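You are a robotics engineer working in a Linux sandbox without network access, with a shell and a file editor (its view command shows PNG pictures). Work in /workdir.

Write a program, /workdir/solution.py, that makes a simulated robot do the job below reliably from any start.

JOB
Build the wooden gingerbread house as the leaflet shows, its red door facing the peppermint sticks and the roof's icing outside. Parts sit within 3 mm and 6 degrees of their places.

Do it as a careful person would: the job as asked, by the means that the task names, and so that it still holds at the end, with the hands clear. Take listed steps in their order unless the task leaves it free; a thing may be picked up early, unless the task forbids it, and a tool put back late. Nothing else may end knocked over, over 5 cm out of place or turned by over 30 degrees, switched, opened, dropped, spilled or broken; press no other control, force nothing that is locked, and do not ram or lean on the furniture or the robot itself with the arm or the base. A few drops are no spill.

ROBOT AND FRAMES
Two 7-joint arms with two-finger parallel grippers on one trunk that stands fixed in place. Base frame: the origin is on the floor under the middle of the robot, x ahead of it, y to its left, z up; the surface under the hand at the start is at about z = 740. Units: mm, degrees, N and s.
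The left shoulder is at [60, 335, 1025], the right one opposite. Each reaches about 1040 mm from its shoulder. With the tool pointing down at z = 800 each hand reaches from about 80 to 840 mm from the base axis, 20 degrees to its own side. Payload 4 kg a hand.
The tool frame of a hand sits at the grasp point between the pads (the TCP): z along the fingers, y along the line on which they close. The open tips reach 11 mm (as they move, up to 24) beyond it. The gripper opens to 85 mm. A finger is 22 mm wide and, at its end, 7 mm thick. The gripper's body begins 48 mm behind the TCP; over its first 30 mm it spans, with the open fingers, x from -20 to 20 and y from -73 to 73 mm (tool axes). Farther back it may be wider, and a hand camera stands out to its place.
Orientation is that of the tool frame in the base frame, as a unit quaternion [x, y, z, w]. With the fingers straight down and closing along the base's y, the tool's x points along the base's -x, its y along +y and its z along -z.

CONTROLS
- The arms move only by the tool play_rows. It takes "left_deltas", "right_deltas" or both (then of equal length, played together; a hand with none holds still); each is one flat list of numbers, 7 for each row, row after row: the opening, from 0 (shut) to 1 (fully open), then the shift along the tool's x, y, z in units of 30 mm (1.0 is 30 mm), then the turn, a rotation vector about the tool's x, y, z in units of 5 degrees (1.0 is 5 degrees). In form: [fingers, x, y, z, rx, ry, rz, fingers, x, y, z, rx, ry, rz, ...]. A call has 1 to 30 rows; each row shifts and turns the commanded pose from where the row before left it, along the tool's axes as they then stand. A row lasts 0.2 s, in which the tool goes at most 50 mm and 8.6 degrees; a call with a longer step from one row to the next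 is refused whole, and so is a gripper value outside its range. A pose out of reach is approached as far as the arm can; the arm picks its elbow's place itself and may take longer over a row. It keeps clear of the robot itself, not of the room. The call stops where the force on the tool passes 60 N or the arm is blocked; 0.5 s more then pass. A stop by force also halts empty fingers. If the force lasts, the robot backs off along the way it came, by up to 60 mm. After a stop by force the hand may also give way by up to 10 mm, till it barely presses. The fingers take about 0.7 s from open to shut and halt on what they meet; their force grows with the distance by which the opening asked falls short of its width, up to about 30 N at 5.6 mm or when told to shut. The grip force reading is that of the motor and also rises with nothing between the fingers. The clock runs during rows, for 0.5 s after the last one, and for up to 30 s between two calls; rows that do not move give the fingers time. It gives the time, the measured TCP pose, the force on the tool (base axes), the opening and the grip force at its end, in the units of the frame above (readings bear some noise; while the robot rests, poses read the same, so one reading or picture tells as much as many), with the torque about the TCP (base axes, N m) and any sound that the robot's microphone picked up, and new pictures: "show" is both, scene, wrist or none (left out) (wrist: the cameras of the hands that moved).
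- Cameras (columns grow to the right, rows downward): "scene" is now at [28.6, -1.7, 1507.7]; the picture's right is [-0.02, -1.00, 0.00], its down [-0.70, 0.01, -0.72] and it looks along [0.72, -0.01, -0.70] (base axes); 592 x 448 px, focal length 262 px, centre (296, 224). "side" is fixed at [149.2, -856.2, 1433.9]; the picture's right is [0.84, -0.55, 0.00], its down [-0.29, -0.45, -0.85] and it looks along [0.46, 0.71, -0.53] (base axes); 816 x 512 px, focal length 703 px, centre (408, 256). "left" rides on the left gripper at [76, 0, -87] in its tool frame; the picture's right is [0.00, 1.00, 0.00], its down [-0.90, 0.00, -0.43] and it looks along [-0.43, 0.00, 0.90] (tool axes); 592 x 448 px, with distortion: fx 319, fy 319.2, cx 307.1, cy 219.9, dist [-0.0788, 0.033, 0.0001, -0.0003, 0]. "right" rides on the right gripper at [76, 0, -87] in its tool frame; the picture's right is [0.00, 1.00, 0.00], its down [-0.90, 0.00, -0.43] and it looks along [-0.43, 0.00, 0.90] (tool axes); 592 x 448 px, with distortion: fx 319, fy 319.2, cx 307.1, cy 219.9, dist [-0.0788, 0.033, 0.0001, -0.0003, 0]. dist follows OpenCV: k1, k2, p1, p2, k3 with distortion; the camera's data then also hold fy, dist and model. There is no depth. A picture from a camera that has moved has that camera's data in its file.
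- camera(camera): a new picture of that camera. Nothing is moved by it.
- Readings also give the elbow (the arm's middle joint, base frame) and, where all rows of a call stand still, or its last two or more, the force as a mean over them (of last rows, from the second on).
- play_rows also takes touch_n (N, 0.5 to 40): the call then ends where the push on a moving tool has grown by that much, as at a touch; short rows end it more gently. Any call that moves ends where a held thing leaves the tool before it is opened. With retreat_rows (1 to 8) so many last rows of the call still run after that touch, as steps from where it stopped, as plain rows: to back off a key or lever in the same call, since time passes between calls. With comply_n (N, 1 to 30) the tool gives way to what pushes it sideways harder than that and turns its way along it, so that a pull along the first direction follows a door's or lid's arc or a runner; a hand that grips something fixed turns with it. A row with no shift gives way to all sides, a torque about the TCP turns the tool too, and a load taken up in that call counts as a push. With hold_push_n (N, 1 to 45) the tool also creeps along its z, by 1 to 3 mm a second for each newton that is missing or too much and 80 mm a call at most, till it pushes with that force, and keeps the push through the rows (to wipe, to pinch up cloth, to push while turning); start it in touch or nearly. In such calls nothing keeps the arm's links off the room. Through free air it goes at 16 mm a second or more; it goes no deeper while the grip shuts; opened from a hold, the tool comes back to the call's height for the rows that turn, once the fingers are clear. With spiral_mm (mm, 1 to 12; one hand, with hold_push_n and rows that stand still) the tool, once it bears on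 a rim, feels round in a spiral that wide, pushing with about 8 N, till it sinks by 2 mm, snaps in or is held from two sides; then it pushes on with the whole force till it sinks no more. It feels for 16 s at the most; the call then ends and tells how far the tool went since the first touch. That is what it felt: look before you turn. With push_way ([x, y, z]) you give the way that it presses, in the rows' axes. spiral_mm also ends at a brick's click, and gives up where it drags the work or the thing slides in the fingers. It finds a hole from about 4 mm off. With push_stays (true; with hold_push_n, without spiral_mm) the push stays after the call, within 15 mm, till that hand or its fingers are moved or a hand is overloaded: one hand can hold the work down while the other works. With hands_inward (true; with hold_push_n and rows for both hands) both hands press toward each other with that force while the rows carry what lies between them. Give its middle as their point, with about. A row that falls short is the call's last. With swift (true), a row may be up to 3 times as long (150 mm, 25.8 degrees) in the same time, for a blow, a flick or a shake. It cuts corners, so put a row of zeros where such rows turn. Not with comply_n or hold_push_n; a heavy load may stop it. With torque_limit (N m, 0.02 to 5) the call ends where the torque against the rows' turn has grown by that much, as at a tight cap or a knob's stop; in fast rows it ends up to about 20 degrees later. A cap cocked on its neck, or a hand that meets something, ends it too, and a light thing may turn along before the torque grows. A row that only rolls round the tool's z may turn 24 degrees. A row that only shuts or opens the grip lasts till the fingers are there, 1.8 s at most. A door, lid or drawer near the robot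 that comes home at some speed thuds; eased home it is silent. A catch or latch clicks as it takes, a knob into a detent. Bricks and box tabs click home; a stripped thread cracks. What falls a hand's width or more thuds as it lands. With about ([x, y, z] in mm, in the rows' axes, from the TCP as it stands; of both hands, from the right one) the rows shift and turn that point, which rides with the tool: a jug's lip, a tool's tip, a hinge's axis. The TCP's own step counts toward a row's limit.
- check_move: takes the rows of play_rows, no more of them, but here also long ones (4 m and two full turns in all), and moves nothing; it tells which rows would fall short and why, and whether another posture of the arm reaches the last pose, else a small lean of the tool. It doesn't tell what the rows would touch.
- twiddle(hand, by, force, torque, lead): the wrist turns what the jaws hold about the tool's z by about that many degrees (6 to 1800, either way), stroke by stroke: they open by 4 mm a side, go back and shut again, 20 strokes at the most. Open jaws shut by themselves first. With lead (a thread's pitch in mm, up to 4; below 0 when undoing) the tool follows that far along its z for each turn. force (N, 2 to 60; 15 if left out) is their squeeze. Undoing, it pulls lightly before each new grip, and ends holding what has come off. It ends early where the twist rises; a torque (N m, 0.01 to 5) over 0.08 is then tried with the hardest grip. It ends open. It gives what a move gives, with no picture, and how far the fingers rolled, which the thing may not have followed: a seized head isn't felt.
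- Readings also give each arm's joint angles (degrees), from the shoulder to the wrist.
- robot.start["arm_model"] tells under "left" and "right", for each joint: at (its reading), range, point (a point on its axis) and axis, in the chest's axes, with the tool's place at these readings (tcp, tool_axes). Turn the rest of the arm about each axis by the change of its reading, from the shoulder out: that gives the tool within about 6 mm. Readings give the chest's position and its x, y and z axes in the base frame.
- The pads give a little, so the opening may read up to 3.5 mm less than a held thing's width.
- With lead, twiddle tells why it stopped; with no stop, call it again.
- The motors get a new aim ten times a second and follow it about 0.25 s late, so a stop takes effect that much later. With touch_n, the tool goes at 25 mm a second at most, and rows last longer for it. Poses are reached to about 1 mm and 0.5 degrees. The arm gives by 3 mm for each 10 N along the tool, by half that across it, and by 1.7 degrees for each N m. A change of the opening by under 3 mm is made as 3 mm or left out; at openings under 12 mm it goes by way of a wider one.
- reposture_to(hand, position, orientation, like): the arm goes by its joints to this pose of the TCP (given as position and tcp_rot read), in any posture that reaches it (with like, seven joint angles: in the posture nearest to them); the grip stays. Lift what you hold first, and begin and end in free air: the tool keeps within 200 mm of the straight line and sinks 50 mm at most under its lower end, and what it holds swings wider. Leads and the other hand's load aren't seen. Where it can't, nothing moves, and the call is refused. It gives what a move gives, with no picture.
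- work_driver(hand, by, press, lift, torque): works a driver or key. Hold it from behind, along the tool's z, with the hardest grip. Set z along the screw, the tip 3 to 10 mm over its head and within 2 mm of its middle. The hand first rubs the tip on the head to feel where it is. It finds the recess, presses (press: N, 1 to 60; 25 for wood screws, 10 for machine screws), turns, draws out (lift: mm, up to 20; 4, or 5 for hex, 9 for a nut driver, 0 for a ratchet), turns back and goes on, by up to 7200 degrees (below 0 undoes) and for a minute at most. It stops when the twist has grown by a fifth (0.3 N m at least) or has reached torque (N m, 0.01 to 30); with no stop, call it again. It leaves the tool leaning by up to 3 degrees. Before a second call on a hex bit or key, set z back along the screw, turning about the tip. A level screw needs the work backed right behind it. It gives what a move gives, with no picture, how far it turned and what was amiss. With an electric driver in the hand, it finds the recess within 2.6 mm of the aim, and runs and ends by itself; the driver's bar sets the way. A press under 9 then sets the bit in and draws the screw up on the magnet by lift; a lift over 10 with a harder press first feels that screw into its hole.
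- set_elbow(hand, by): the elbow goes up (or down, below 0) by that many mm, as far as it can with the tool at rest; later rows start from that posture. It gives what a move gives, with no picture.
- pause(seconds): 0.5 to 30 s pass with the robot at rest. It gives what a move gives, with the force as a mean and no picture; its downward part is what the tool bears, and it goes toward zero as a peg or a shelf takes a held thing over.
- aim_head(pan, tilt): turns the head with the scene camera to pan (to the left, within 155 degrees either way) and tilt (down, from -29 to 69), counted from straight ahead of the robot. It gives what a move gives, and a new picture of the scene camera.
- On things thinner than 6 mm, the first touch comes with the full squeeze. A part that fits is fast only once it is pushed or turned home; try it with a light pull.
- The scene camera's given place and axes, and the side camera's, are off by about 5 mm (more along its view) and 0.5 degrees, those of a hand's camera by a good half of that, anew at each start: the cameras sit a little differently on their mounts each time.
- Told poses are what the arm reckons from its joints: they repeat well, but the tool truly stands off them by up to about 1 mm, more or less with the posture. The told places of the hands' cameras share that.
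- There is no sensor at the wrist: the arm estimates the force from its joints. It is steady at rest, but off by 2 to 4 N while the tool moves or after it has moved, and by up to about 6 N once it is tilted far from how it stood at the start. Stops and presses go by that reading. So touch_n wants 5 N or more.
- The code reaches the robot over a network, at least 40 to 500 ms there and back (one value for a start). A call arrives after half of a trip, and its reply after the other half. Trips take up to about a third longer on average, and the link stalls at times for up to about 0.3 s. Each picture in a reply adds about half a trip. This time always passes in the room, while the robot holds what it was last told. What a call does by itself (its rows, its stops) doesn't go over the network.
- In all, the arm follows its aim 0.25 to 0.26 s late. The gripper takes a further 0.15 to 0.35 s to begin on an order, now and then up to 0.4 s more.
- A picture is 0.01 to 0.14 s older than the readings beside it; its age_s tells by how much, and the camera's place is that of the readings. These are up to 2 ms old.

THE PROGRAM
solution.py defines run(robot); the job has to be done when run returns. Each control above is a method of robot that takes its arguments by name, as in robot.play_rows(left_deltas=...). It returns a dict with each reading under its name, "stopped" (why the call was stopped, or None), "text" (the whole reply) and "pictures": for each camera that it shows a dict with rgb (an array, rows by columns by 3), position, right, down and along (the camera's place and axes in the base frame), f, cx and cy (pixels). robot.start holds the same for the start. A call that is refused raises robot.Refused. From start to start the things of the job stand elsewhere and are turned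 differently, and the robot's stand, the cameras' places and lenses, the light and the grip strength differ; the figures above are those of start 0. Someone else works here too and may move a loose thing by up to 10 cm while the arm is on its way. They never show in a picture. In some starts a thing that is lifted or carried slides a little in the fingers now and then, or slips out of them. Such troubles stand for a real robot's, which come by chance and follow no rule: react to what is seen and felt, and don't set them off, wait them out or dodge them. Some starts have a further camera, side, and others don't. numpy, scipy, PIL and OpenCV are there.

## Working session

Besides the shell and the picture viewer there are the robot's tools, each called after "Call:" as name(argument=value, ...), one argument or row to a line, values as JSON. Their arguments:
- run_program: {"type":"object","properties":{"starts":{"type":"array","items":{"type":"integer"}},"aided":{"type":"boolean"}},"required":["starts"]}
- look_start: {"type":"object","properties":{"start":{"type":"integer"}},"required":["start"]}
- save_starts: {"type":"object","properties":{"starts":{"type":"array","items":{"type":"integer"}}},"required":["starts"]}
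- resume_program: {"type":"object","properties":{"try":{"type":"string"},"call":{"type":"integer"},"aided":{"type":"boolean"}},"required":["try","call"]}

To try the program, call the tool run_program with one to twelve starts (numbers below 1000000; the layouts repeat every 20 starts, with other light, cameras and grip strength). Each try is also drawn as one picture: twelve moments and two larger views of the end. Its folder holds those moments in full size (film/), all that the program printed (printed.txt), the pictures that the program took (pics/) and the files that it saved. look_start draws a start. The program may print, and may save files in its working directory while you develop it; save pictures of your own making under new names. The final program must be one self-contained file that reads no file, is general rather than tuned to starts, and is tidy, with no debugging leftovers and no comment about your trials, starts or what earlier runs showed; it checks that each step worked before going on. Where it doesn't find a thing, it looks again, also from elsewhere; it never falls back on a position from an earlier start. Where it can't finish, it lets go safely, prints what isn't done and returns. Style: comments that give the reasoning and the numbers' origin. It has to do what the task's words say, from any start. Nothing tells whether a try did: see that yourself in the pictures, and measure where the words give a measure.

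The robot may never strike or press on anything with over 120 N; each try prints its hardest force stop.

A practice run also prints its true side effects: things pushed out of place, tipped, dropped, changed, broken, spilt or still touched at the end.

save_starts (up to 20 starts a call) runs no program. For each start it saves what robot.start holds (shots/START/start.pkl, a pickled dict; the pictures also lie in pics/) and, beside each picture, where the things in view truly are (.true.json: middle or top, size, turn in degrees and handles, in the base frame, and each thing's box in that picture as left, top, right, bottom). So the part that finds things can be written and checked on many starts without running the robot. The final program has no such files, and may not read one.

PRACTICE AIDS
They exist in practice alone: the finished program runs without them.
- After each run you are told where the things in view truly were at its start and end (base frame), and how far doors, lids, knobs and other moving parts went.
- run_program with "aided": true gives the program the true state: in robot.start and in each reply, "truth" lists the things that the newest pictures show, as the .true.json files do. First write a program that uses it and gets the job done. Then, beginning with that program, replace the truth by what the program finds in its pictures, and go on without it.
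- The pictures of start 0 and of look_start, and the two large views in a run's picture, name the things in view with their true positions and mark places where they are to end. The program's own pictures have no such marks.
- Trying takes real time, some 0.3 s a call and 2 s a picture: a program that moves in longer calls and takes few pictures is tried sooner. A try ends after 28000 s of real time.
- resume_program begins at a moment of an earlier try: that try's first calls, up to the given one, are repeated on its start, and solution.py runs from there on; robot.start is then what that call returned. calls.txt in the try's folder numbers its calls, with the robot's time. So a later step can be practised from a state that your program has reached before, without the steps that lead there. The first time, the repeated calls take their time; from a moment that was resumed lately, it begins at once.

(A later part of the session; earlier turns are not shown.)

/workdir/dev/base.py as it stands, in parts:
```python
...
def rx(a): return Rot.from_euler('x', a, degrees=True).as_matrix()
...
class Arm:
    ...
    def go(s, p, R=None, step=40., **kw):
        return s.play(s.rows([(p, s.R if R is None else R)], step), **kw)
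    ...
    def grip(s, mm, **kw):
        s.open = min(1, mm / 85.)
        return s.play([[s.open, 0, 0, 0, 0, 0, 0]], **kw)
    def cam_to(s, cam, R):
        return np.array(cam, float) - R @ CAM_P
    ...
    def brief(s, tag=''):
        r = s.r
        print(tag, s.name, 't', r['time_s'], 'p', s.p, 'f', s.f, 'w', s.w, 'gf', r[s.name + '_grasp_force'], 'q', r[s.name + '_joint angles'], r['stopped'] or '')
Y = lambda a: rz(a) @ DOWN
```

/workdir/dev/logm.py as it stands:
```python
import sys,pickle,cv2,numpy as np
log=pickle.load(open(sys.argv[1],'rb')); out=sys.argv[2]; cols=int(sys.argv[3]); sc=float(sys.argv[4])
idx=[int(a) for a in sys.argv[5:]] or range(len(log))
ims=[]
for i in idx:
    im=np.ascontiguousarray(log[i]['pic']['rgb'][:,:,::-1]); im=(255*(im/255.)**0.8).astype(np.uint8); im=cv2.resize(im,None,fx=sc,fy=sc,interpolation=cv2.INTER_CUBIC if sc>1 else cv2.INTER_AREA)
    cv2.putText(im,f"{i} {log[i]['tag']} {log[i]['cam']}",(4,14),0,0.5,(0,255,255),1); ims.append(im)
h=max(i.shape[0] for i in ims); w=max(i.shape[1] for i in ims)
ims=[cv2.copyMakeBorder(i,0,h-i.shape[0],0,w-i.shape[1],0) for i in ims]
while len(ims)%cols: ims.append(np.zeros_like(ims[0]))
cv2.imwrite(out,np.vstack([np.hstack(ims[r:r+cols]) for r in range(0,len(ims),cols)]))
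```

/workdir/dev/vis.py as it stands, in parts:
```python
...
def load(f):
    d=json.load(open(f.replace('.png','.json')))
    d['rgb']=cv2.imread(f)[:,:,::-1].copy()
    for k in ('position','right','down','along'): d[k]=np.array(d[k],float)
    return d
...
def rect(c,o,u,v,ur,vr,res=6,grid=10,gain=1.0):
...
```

View /workdir/v/a.png

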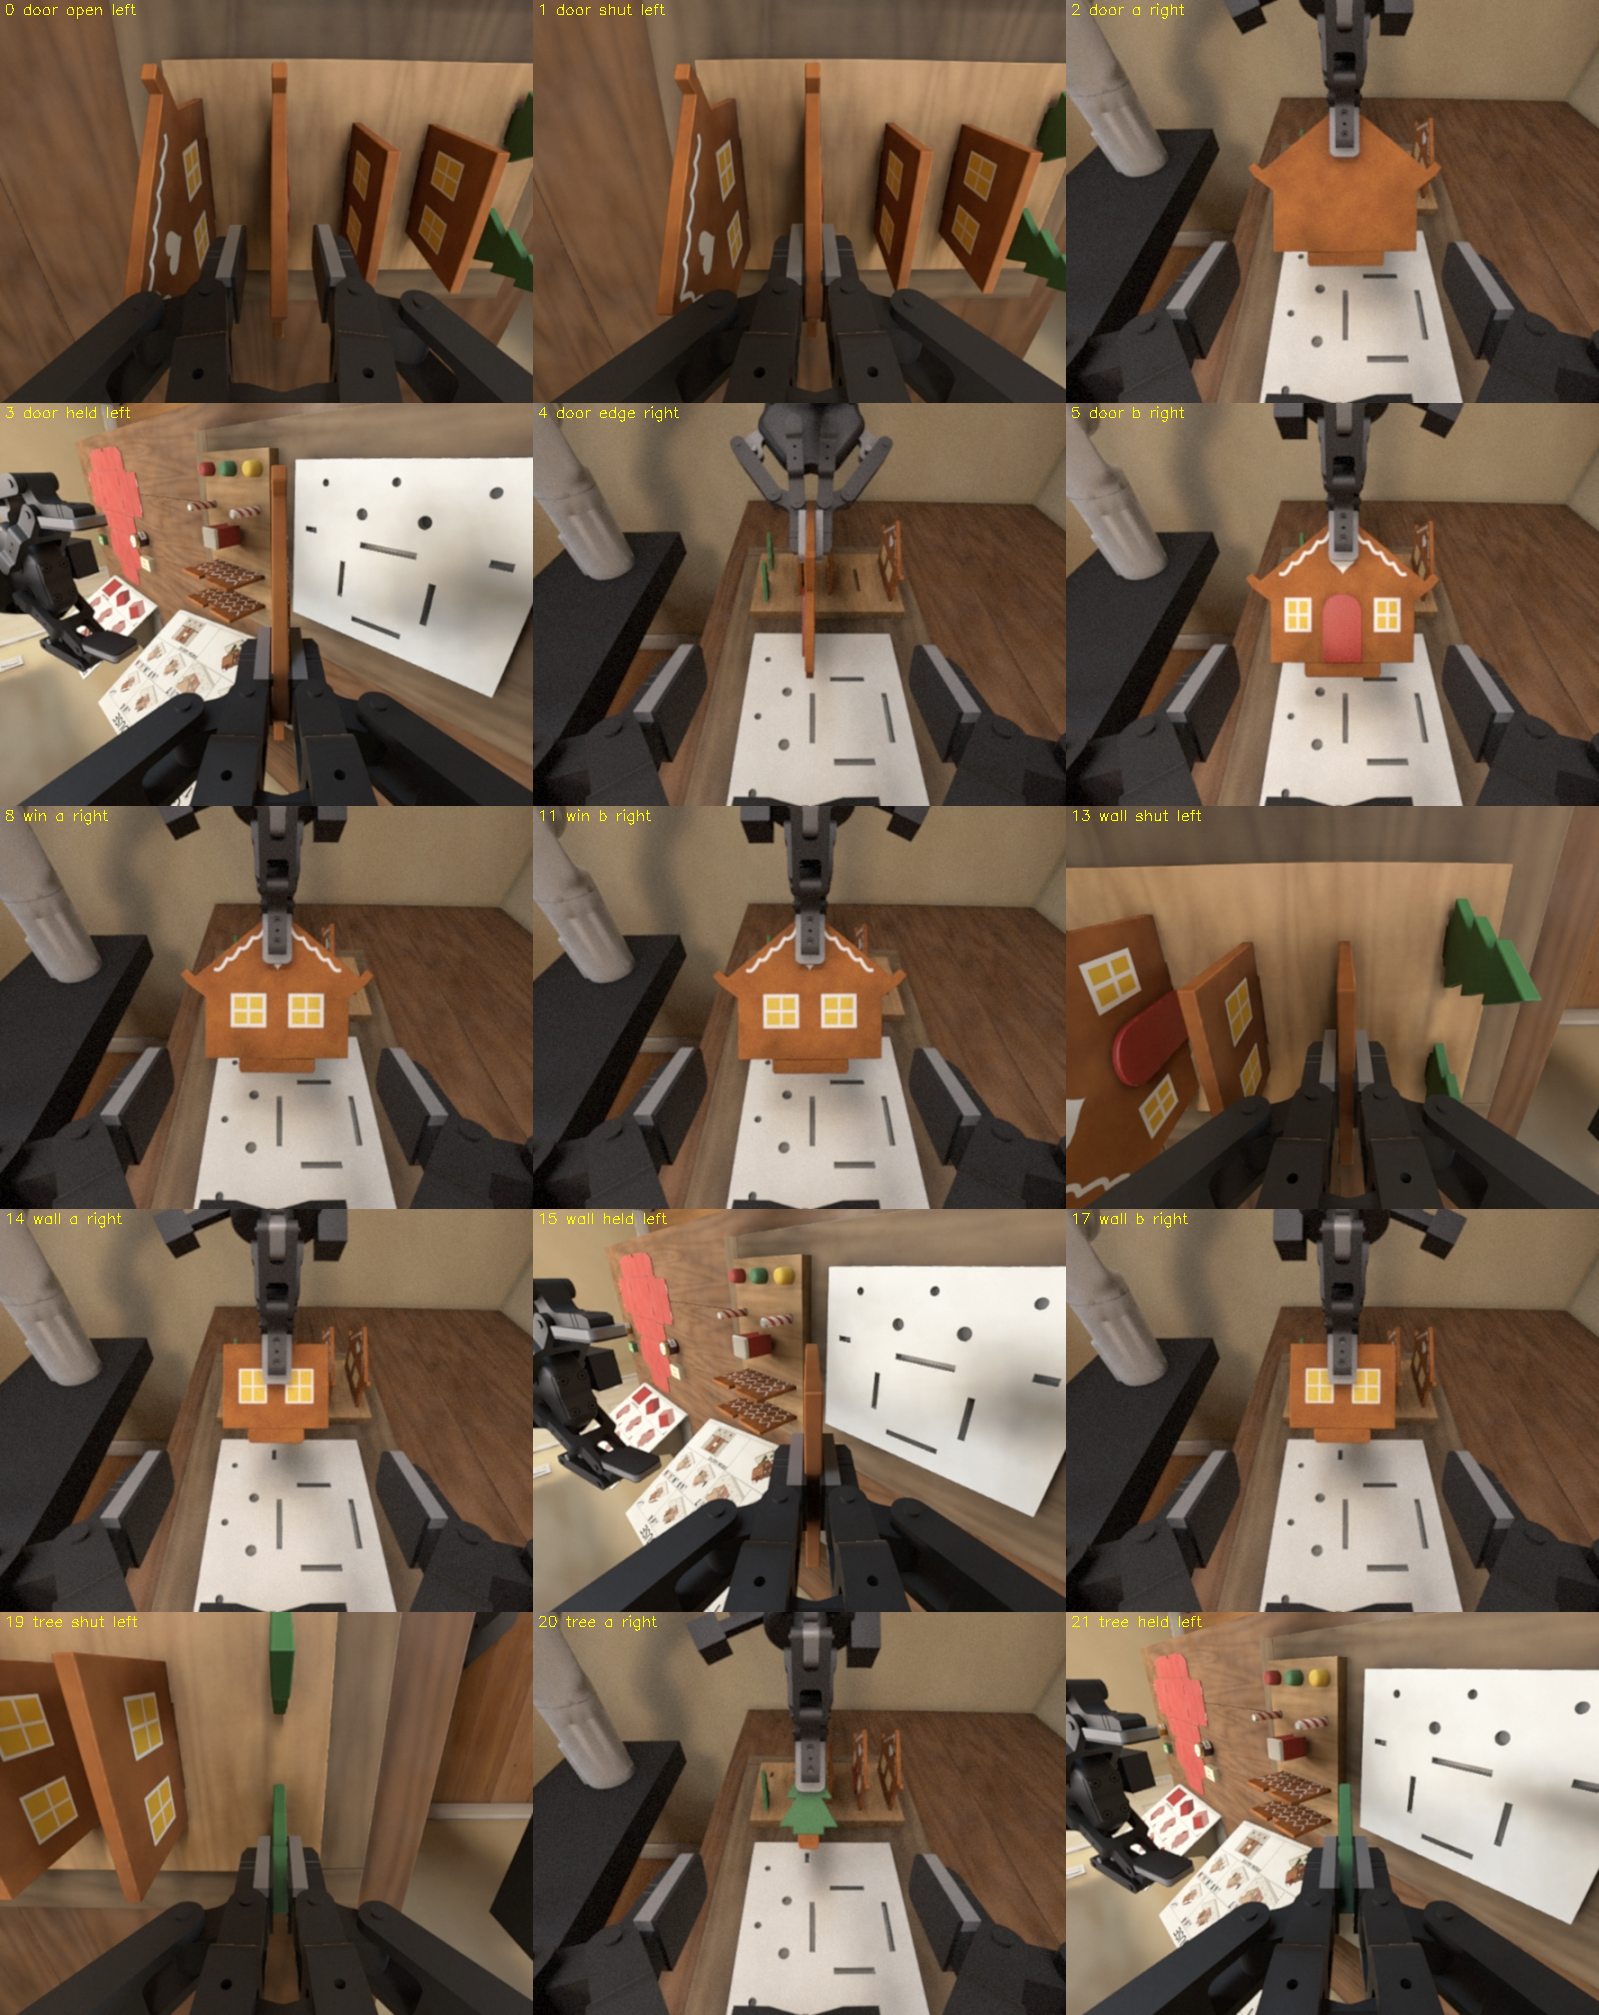

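```bash
cd /workdir/dev; cat > e3.py <<'EOF'
def run(robot):
    L, R = Arm(robot, 'left'), Arm(robot, 'right')
    log = []
    def snap(cam, tag):
        r = robot.camera(camera=cam)
        log.append(dict(tag=tag, cam=cam, pic=r['pictures'][cam], L=(L.p, L.R, L.w), R=(R.p, R.R, R.w), truth=r.get('truth')))
        print(len(log) - 1, tag, cam, L.p, L.w, R.p, R.w)
        pickle.dump(log, open('log.pkl', 'wb'))
    Q = rx(-70) @ Y(90)
    C = np.array([480, -20, 950.])
    al = Q @ np.array([-0.43, 0, 0.903])
    L.go(L.cam_to(C - 200 * al, Q), Q); L.brief()
    for name, x, y, top, dz, op in [('roof', 564.5, -250, 843, 5, 30), ('chim', 504, -250, 824, 0, 50), ('stick', 464, -195, 820, 0, 30), ('gum', 409, -250, 793, -8, 40)]:
        R.open = op / 85
        R.go([x, y, 1000], Y(-90))
        R.go([x, y, top + 40], Y(-90))
        R.go([x, y, top - dz], Y(-90), step=15)
        snap('right', name + ' open')
        R.grip(0); R.brief('grip')
        p0 = R.p.copy()
        snap('right', name + ' shut')
        R.go(p0 + [0, 0, 20], Y(-90), step=5); R.brief('lift')
        R.go([x, y, 1040], Y(-90))
        h = (top - 760) / 2 - dz
        T = rx(45)
        R.go(C + T @ [0, 0, h + 10], T @ Y(0)); R.brief()
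        snap('left', name + ' a'); snap('right', name + ' held')
        R.go(R.p, T @ Y(-90)); snap('left', name + ' edge')
        if name in ('roof', 'chim'):
            R.go(R.p, T @ Y(-135)); snap('left', name + ' b45')
            R.go(R.p, T @ Y(-180)); snap('left', name + ' b')
        R.go([x, y, 1040], Y(-90))
        R.go(p0 + [0, 0, 18], Y(-90))
        R.go(p0 + [0, 0, 16], Y(-90)); R.brief('over')
        R.go(p0, Y(-90), touch_n=8); R.brief('in')
        R.grip(op)
        R.go([x, y, 1000], Y(-90))
EOF
cat base.py e3.py > ../solution.py; python3 - <<'EOF'
from vis import *
import pickle
log=pickle.load(open('../runs/004_start0/log.pkl','rb'))
ims=[]
for i in (5,8):
    e=log[i]; p,R,w=e['L']
    sg=np.sign((e['pic']['position']-p)@R[:,1])
    ims.append(rect(e['pic'],p+R[:,1]*3*sg,R[:,0],R[:,2],[-85,85],[-30,120],5,gain=1.2))
a=np.hstack(ims); ims=[]
for i in (14,20):
    e=log[i]; p,R,w=e['L']
    sg=np.sign((e['pic']['position']-p)@R[:,1])
    ims.append(rect(e['pic'],p+R[:,1]*3*sg,R[:,0],R[:,2],[-53.125,53.125],[-15,85],8,gain=1.2))
cv2.imwrite('../v/a.png',np.vstack([a,np.hstack(ims)]))
EOF
```

```text
(no output)
```

View /workdir/v/a.png

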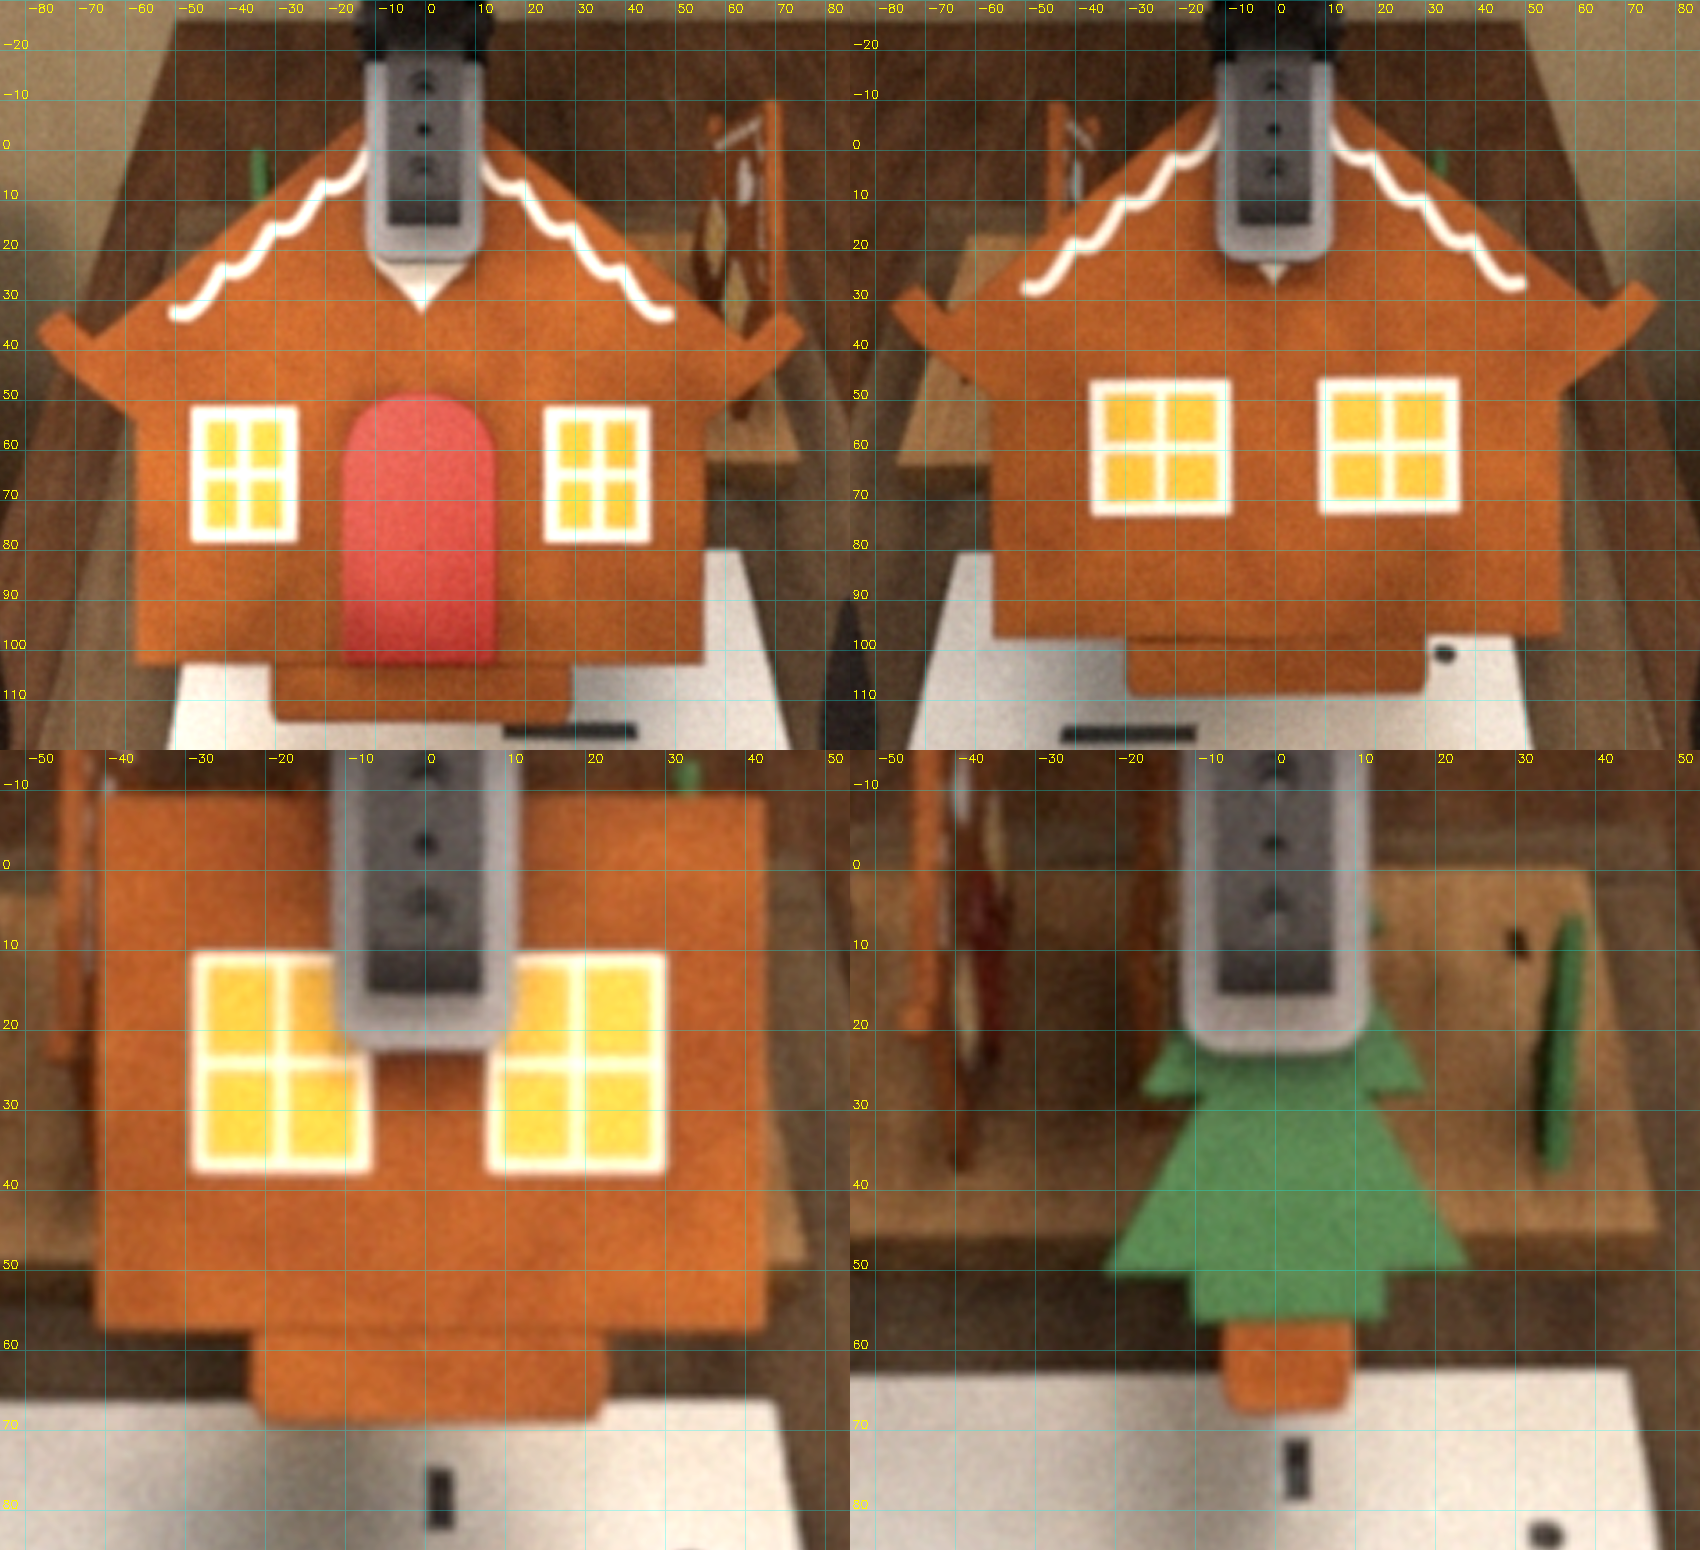

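Call:
run_program(
  starts=[0],
  aided=true,
)

```text
start 0: the program ran to its end; ended at 119 s after 85 calls; force stops 0; side effects: none; picture: runs/005_start0/film.png
truly, at the start (base frame, mm): door gable middle [562.0, 250.0, 825.0], turned -90.0 degrees; window gable middle [614.0, 250.0, 825.0], turned -90.0 degrees; side wall panel middle [514.0, 250.0, 799.0], turned -90.0 degrees; side wall panel middle [464.0, 250.0, 799.0], turned -90.0 degrees; roof panel middle [617.0, -250.0, 801.0], turned -90.0 degrees; roof panel middle [567.0, -250.0, 801.0], turned -90.0 degrees; chimney middle [504.0, -250.0, 792.0], turned -90.0 degrees; fir tree middle [409.0, 290.0, 802.0], turned -90.0 degrees; fir tree middle [409.0, 210.0, 802.0], turned -90.0 degrees; peppermint stick middle [464.0, -195.0, 790.0], turned -90.0 degrees; peppermint stick middle [464.0, -305.0, 790.0], turned -90.0 degrees; red gumdrop middle [409.0, -305.0, 777.0], turned -90.0 degrees; yellow gumdrop middle [409.0, -195.0, 777.0], turned -90.0 degrees; green gumdrop middle [409.0, -250.0, 777.0], turned -90.0 degrees; slotted block middle [509.0, -250.0, 763.0], turned -90.0 degrees; slotted block middle [509.0, 250.0, 763.0], turned -90.0 degrees
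truly, at the end (base frame, mm): door gable middle [562.0, 250.0, 825.0], turned -90.0 degrees; window gable middle [614.0, 250.0, 825.0], turned -90.0 degrees; side wall panel middle [514.0, 250.0, 799.0], turned -90.0 degrees; side wall panel middle [464.0, 250.0, 799.0], turned -90.0 degrees; roof panel middle [617.0, -250.0, 801.0], turned -90.0 degrees; roof panel middle [566.0, -249.0, 801.0], turned -90.0 degrees; chimney middle [504.0, -249.0, 792.0], turned -90.0 degrees; fir tree middle [409.0, 290.0, 802.0], turned -90.0 degrees; fir tree middle [409.0, 210.0, 802.0], turned -90.0 degrees; peppermint stick middle [464.0, -195.0, 790.0], turned -114.0 degrees; peppermint stick middle [464.0, -305.0, 790.0], turned -90.0 degrees; red gumdrop middle [409.0, -305.0, 777.0], turned -90.0 degrees; yellow gumdrop middle [409.0, -195.0, 777.0], turned -90.0 degrees; green gumdrop middle [409.0, -250.0, 777.0], turned -90.0 degrees; snow base middle [499.0, 0.0, 764.0], turned -90.0 degrees; oak pastry board middle [509.0, 0.0, 747.0], turned -90.0 degrees
 t 62.6 p [ 504.3 -249.7  840.6] f [ 0.6  0.2 -1.4] w 30.4 gf 29.2 q [-9.5, 37.6, -29.9, 101.4, 24.4, 47.6, 57.7] 
stopped stopped in row 1 (right hand): the force on the tool changed by as much as was asked; the commanded pose now lies on the row's line, as far along as the tool got
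in right t 64.3 p [ 504.3 -249.9  824. ] f [ 1.8 -0.5  0.6] w 30.4 gf 29.7 q [-9.4, 39.2, -29.3, 102.5, 25.4, 44.9, 57.5] stopped in row 1 (right hand): the force on the tool changed by as much as was asked; the commanded pose now lies on the row's line, as far along as the tool got
14 stick open right [481.   64.1 991.4] 85.3 [ 463.4 -195.1  819.4] 30.4
grip right t 73.3 p [ 464.4 -195.5  819.8] f [ 0.3  1.3 -0.3] w 12.0 gf 30.0 q [-0.9, 37.1, -28.4, 107.5, 25.8, 41.9, 47.9] 
15 stick shut right [481.   64.1 991.4] 85.3 [ 464.4 -195.5  819.8] 12.0
lift right t 75.0 p [ 464.7 -194.8  840.2] f [ 0.7  0.4 -0.5] w 12.0 gf 29.2 q [-2.5, 35.1, -30.1, 106.6, 23.9, 44.5, 49.6] 
 right t 80.0 p [480.1 -48.7 977.9] f [ 2.7 -0.6 -4.8] w 12.0 gf 29.5 q [-34.3, 50.9, -75.4, 103.0, 13.0, 37.4, 148.6] 
16 stick a left [481.   64.1 991.4] 85.3 [480.1 -48.7 977.9] 12.0
17 stick held right [481.   64.1 991.4] 85.3 [480.1 -48.7 977.9] 12.0
18 stick edge left [481.   64.1 991.4] 85.3 [480.7 -47.5 978.1] 12.0
over right t 88.7 p [ 464.6 -195.1  835.9] f [ 0.4 -0.6 -1.2] w 12.0 gf 29.8 q [-0.7, 35.1, -27.5, 106.6, 22.4, 43.9, 50.8] 
in right t 90.0 p [ 464.6 -195.8  820. ] f [ 0.5  0.7 -0.8] w 12.0 gf 30.5 q [0.1, 36.7, -26.4, 107.5, 23.6, 41.4, 49.9] 
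19 gum open right [481.   64.1 991.4] 85.3 [ 409.1 -250.2  800.3] 39.6
grip right t 99.2 p [ 409.3 -250.2  800.7] f [ 1.6  0.3 -0.8] w 21.1 gf 30.0 q [-3.5, 32.7, -22.5, 121.3, 24.8, 30.5, 52.7] 
20 gum shut right [481.   64.1 991.4] 85.3 [ 409.3 -250.2  800.7] 21.1
lift right t 100.9 p [ 410.  -250.3  820.9] f [ 1.4  1.5 -0.1] w 21.1 gf 29.7 q [-6.0, 30.2, -25.0, 120.3, 22.3, 33.9, 54.9] 
 right t 106.2 p [480.3 -45.6 973.7] f [-0.5 -0.7 -3.8] w 21.1 gf 29.9 q [-31.3, 45.5, -66.8, 103.1, -1.0, 36.3, 160.2] 
21 gum a left [481.   64.1 991.4] 85.3 [480.3 -45.6 973.7] 21.1
22 gum held right [481.   64.1 991.4] 85.3 [480.3 -45.6 973.7] 21.1
23 gum edge left [481.   64.1 991.4] 85.3 [480.3 -45.9 973.7] 21.1
over right t 114.6 p [ 408.9 -250.8  816.7] f [ 0.4  0.5 -0.7] w 21.1 gf 30.2 q [-4.9, 30.4, -23.7, 120.8, 22.2, 32.8, 55.7] 
in right t 115.9 p [ 409.5 -250.   800.9] f [ 0.5  2.6 -0.8] w 21.1 gf 29.9 q [-3.2, 32.4, -21.8, 121.5, 23.7, 29.9, 53.7]
```

```bash
cd /workdir; cut -c1-160 runs/005_start0/printed.txt | head -32; python3 dev/logm.py runs/005_start0/log.pkl v/a.png 3 0.9 1 2 3 4 5 6 8 9 10 11 15 16 17 21 22
```

```text
 left t 3.4 p [481.   64.1 991.4] f [ 0.7  1.2 -2.7] w 85.3 gf 0.1 q [-31.3, 45.2, -42.2, 109.6, -59.2, 50.5, 135.2] 
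0 roof open right [481.   64.1 991.4] 85.3 [ 564.  -249.9  837.4] 30.0
grip right t 10.7 p [ 564.4 -250.1  837.9] f [ 1.  -0.9 -1.7] w 6.0 gf 29.0 q [-12.3, 45.4, -35.9, 89.2, 30.1, 55.2, 57.2] 
1 roof shut right [481.   64.1 991.4] 85.3 [ 564.4 -250.1  837.9] 6.0
lift right t 12.4 p [ 563.9 -250.8  857.5] f [ 1.1  0.2 -1.8] w 6.0 gf 28.6 q [-12.2, 43.8, -36.3, 87.9, 29.0, 58.0, 57.4] 
 right t 17.5 p [480.1 -51.7 983. ] f [ 0.7 -0.2 -2.5] w 6.0 gf 28.7 q [-36.0, 55.2, -82.2, 103.0, 24.4, 39.7, 137.8] 
2 roof a left [481.   64.1 991.4] 85.3 [480.1 -51.7 983. ] 6.0
3 roof held right [481.   64.1 991.4] 85.3 [480.1 -51.7 983. ] 6.0
4 roof edge left [481.   64.1 991.4] 85.3 [480.5 -52.  982.4] 6.0
5 roof b45 left [481.   64.1 991.4] 85.3 [481.  -52.3 982.7] 6.0
6 roof b left [481.   64.1 991.4] 85.3 [480.  -51.9 982. ] 6.0
over right t 31.4 p [ 564.2 -250.9  853.7] f [ 1.   0.1 -2.2] w 6.0 gf 28.4 q [-11.4, 43.6, -34.6, 88.2, 27.9, 57.0, 58.6] 
in right t 32.6 p [ 564.4 -249.3  838.3] f [1.1 1.3 0.3] w 6.0 gf 28.9 q [-10.9, 44.9, -33.9, 89.1, 28.6, 55.0, 57.9] 
7 chim open right [481.   64.1 991.4] 85.3 [ 503.7 -249.8  823.1] 50.0
grip right t 42.0 p [ 504.1 -250.   823.8] f [ 1.   1.3 -2.1] w 30.4 gf 29.0 q [-11.4, 40.2, -33.0, 102.3, 29.1, 46.2, 54.0] 
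8 chim shut right [481.   64.1 991.4] 85.3 [ 504.1 -250.   823.8] 30.4
lift right t 43.7 p [ 504.3 -250.7  844.4] f [ 0.4  0.6 -2.5] w 30.4 gf 29.8 q [-12.4, 38.3, -34.3, 101.2, 27.5, 49.1, 55.4] 
 right t 48.8 p [480.8 -50.  978.7] f [ 2.  -0.6 -4.2] w 30.4 gf 29.5 q [-35.0, 53.4, -79.2, 102.8, 20.0, 38.7, 141.8] 
9 chim a left [481.   64.1 991.4] 85.3 [480.8 -50.  978.7] 30.4
10 chim held right [481.   64.1 991.4] 85.3 [480.8 -50.  978.7] 30.4
11 chim edge left [481.   64.1 991.4] 85.3 [480.7 -49.9 979. ] 30.4
12 chim b45 left [481.   64.1 991.4] 85.3 [480.3 -50.3 979. ] 30.4
13 chim b left [481.   64.1 991.4] 85.3 [480.1 -49.7 978.8] 30.4
over right t 62.6 p [ 504.3 -249.7  840.6] f [ 0.6  0.2 -1.4] w 30.4 gf 29.2 q [-9.5, 37.6, -29.9, 101.4, 24.4, 47.6, 57.7] 
stopped stopped in row 1 (right hand): the force on the tool changed by as much as was asked; the commanded pose now lies on the row's line, as far along as the
in right t 64.3 p [ 504.3 -249.9  824. ] f [ 1.8 -0.5  0.6] w 30.4 gf 29.7 q [-9.4, 39.2, -29.3, 102.5, 25.4, 44.9, 57.5] stopped in row 1 (right hand): the for
14 stick open right [481.   64.1 991.4] 85.3 [ 463.4 -195.1  819.4] 30.4
grip right t 73.3 p [ 464.4 -195.5  819.8] f [ 0.3  1.3 -0.3] w 12.0 gf 30.0 q [-0.9, 37.1, -28.4, 107.5, 25.8, 41.9, 47.9] 
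15 stick shut right [481.   64.1 991.4] 85.3 [ 464.4 -195.5  819.8] 12.0
lift right t 75.0 p [ 464.7 -194.8  840.2] f [ 0.7  0.4 -0.5] w 12.0 gf 29.2 q [-2.5, 35.1, -30.1, 106.6, 23.9, 44.5, 49.6] 
 right t 80.0 p [480.1 -48.7 977.9] f [ 2.7 -0.6 -4.8] w 12.0 gf 29.5 q [-34.3, 50.9, -75.4, 103.0, 13.0, 37.4, 148.6] 
16 stick a left [481.   64.1 991.4] 85.3 [480.1 -48.7 977.9] 12.0
```

View /workdir/v/a.png

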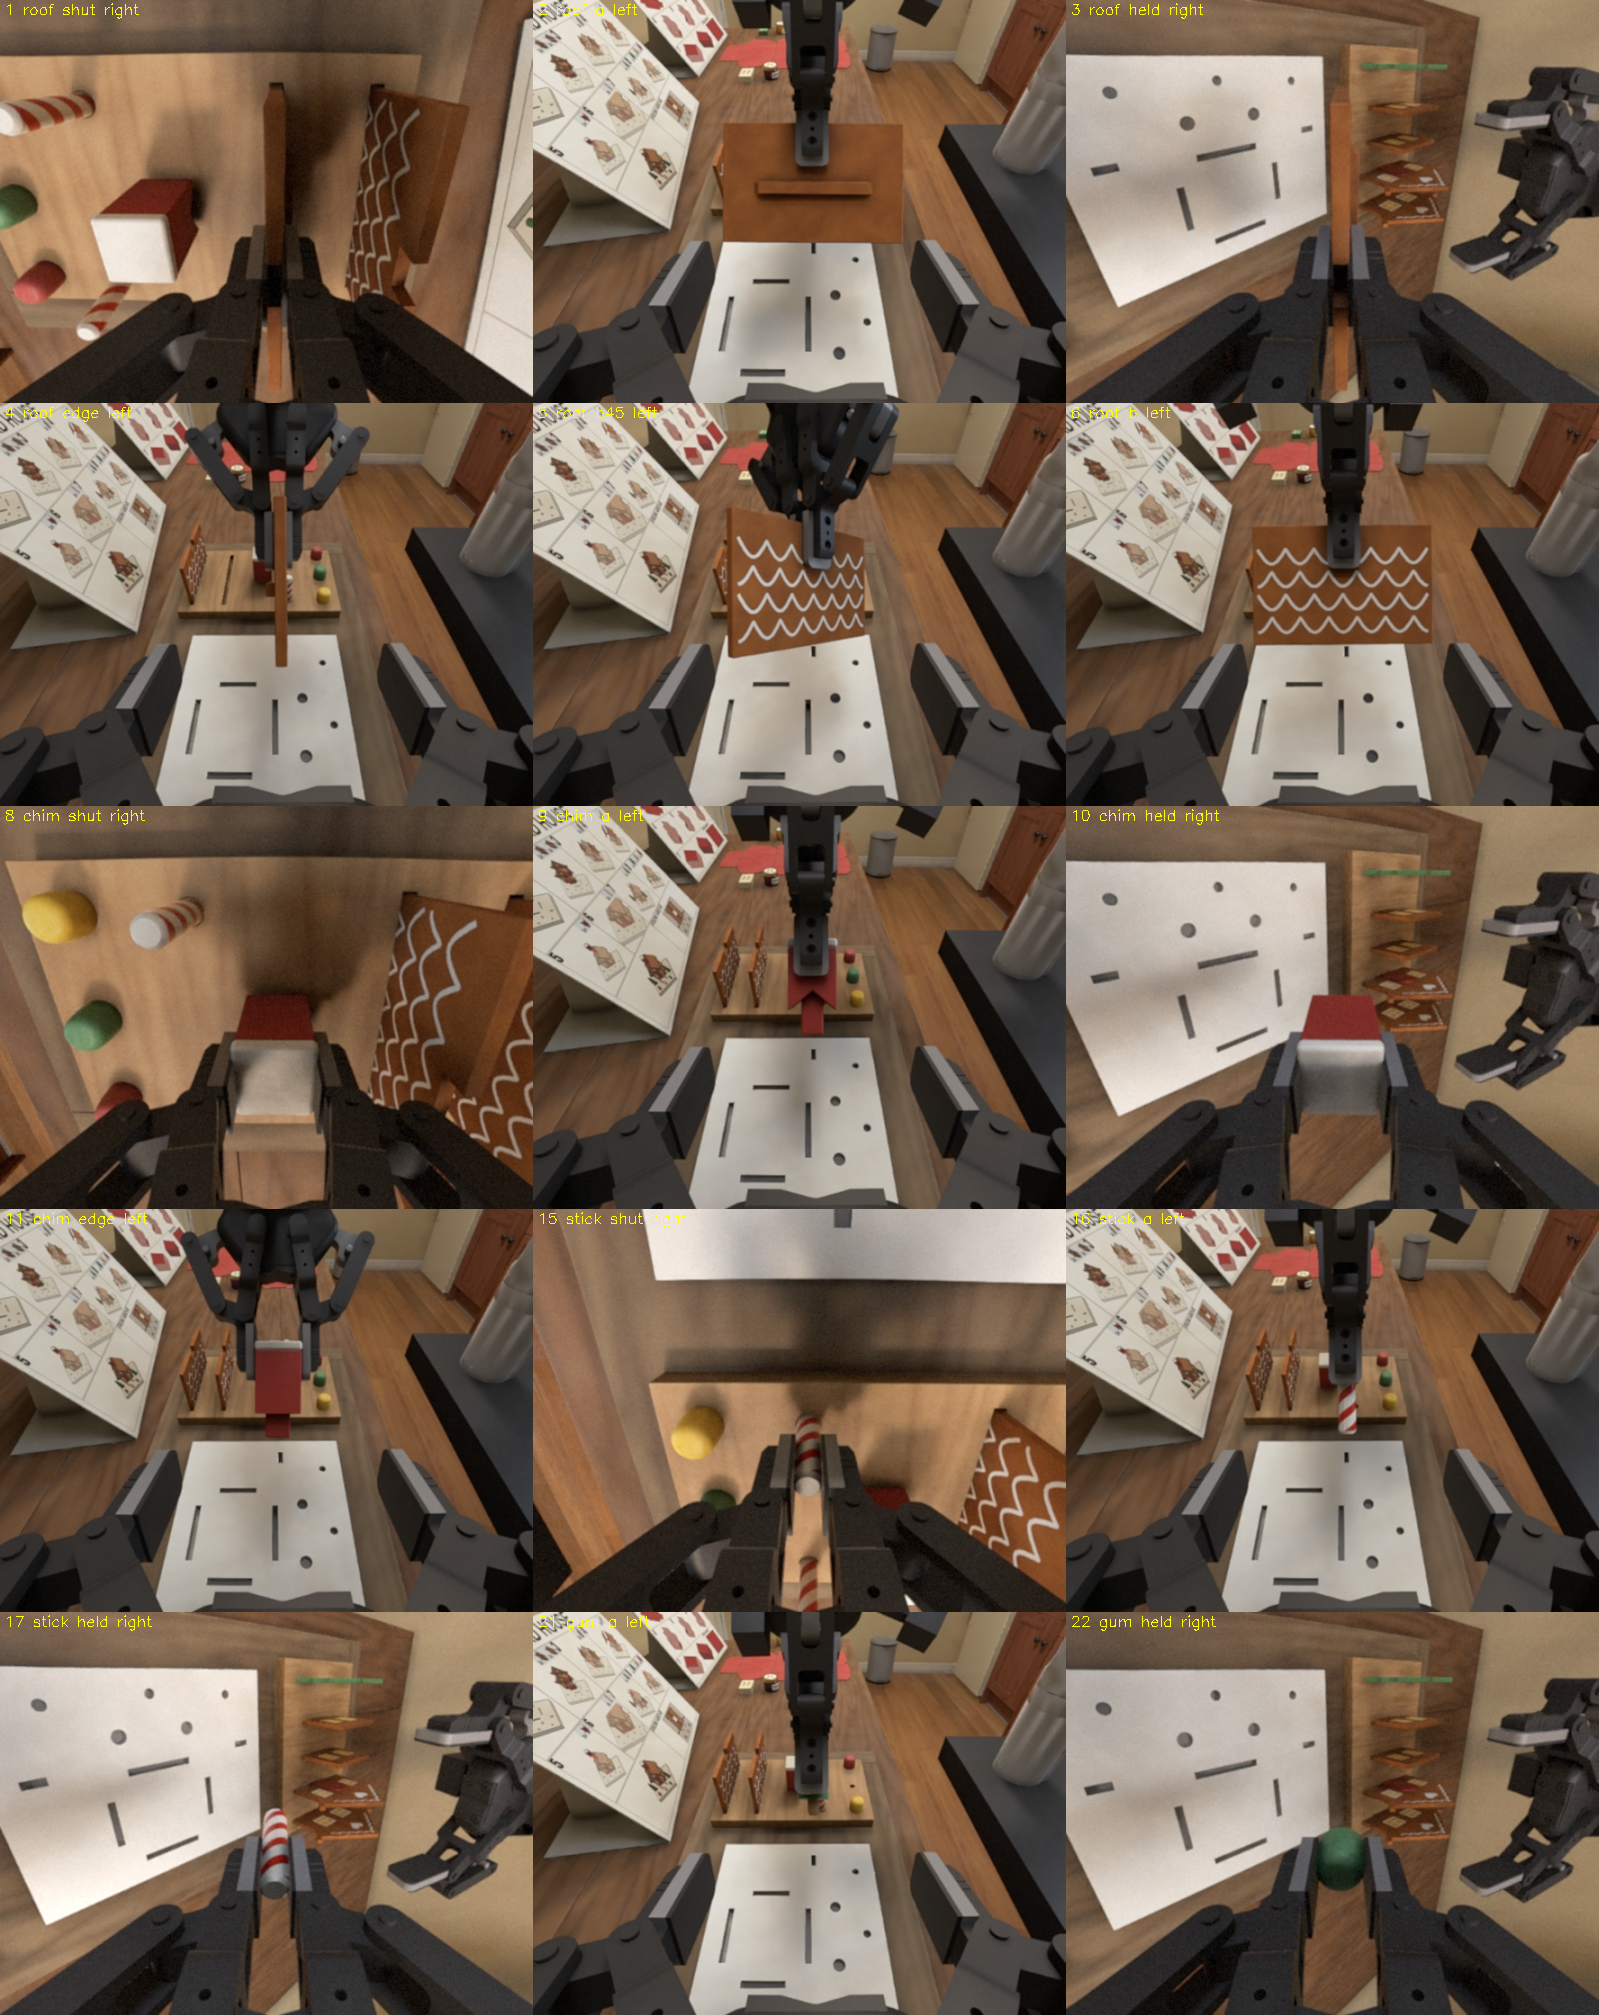

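```bash
cd /workdir/dev; python3 - <<'EOF'
from vis import *
import pickle
log=pickle.load(open('../runs/005_start0/log.pkl','rb'))
ims=[]
for i,d in ((2,8),(6,3)):
    e=log[i]; p,R,w=e['R']
    sg=np.sign((e['pic']['position']-p)@R[:,1])
    ims.append(rect(e['pic'],p+R[:,1]*d*sg,R[:,0],R[:,2],[-70,70],[-15,85],6,gain=1.5))
a=np.hstack(ims); ims=[]
for i,d,ax in ((9,14,1),(9,8,1),(11,7,0),(16,0,1),(21,0,1),(23,0,0),(4,40,0)):
    e=log[i]; p,R,w=e['R']
    sg=np.sign((e['pic']['position']-p)@R[:,ax])
    ims.append(rect(e['pic'],p+R[:,ax]*d*sg,R[:,1-ax],R[:,2],[-20,20],[-15,85],6,gain=1.6))
cv2.imwrite('../v/a.png',np.vstack([a,np.hstack(ims)]))
log=pickle.load(open('../runs/002_start0/../004_start0/log.pkl','rb'))
c=load('../runs/002_start0/pics/003_right.png')
b=rect(c,[611.5,-250,843],[0,1,0],[0,0,-1],[-70,70],[-15,50],8,gain=1.5)
c=load('../runs/002_start0/pics/020_right.png')
b2=rect(c,[561.5,-250,843],[0,1,0],[0,0,-1],[-70,70],[-15,80],8,gain=1.5)
cv2.imwrite('../v/b.png',np.vstack([b,b2]))
EOF
```

```text
(no output)
```

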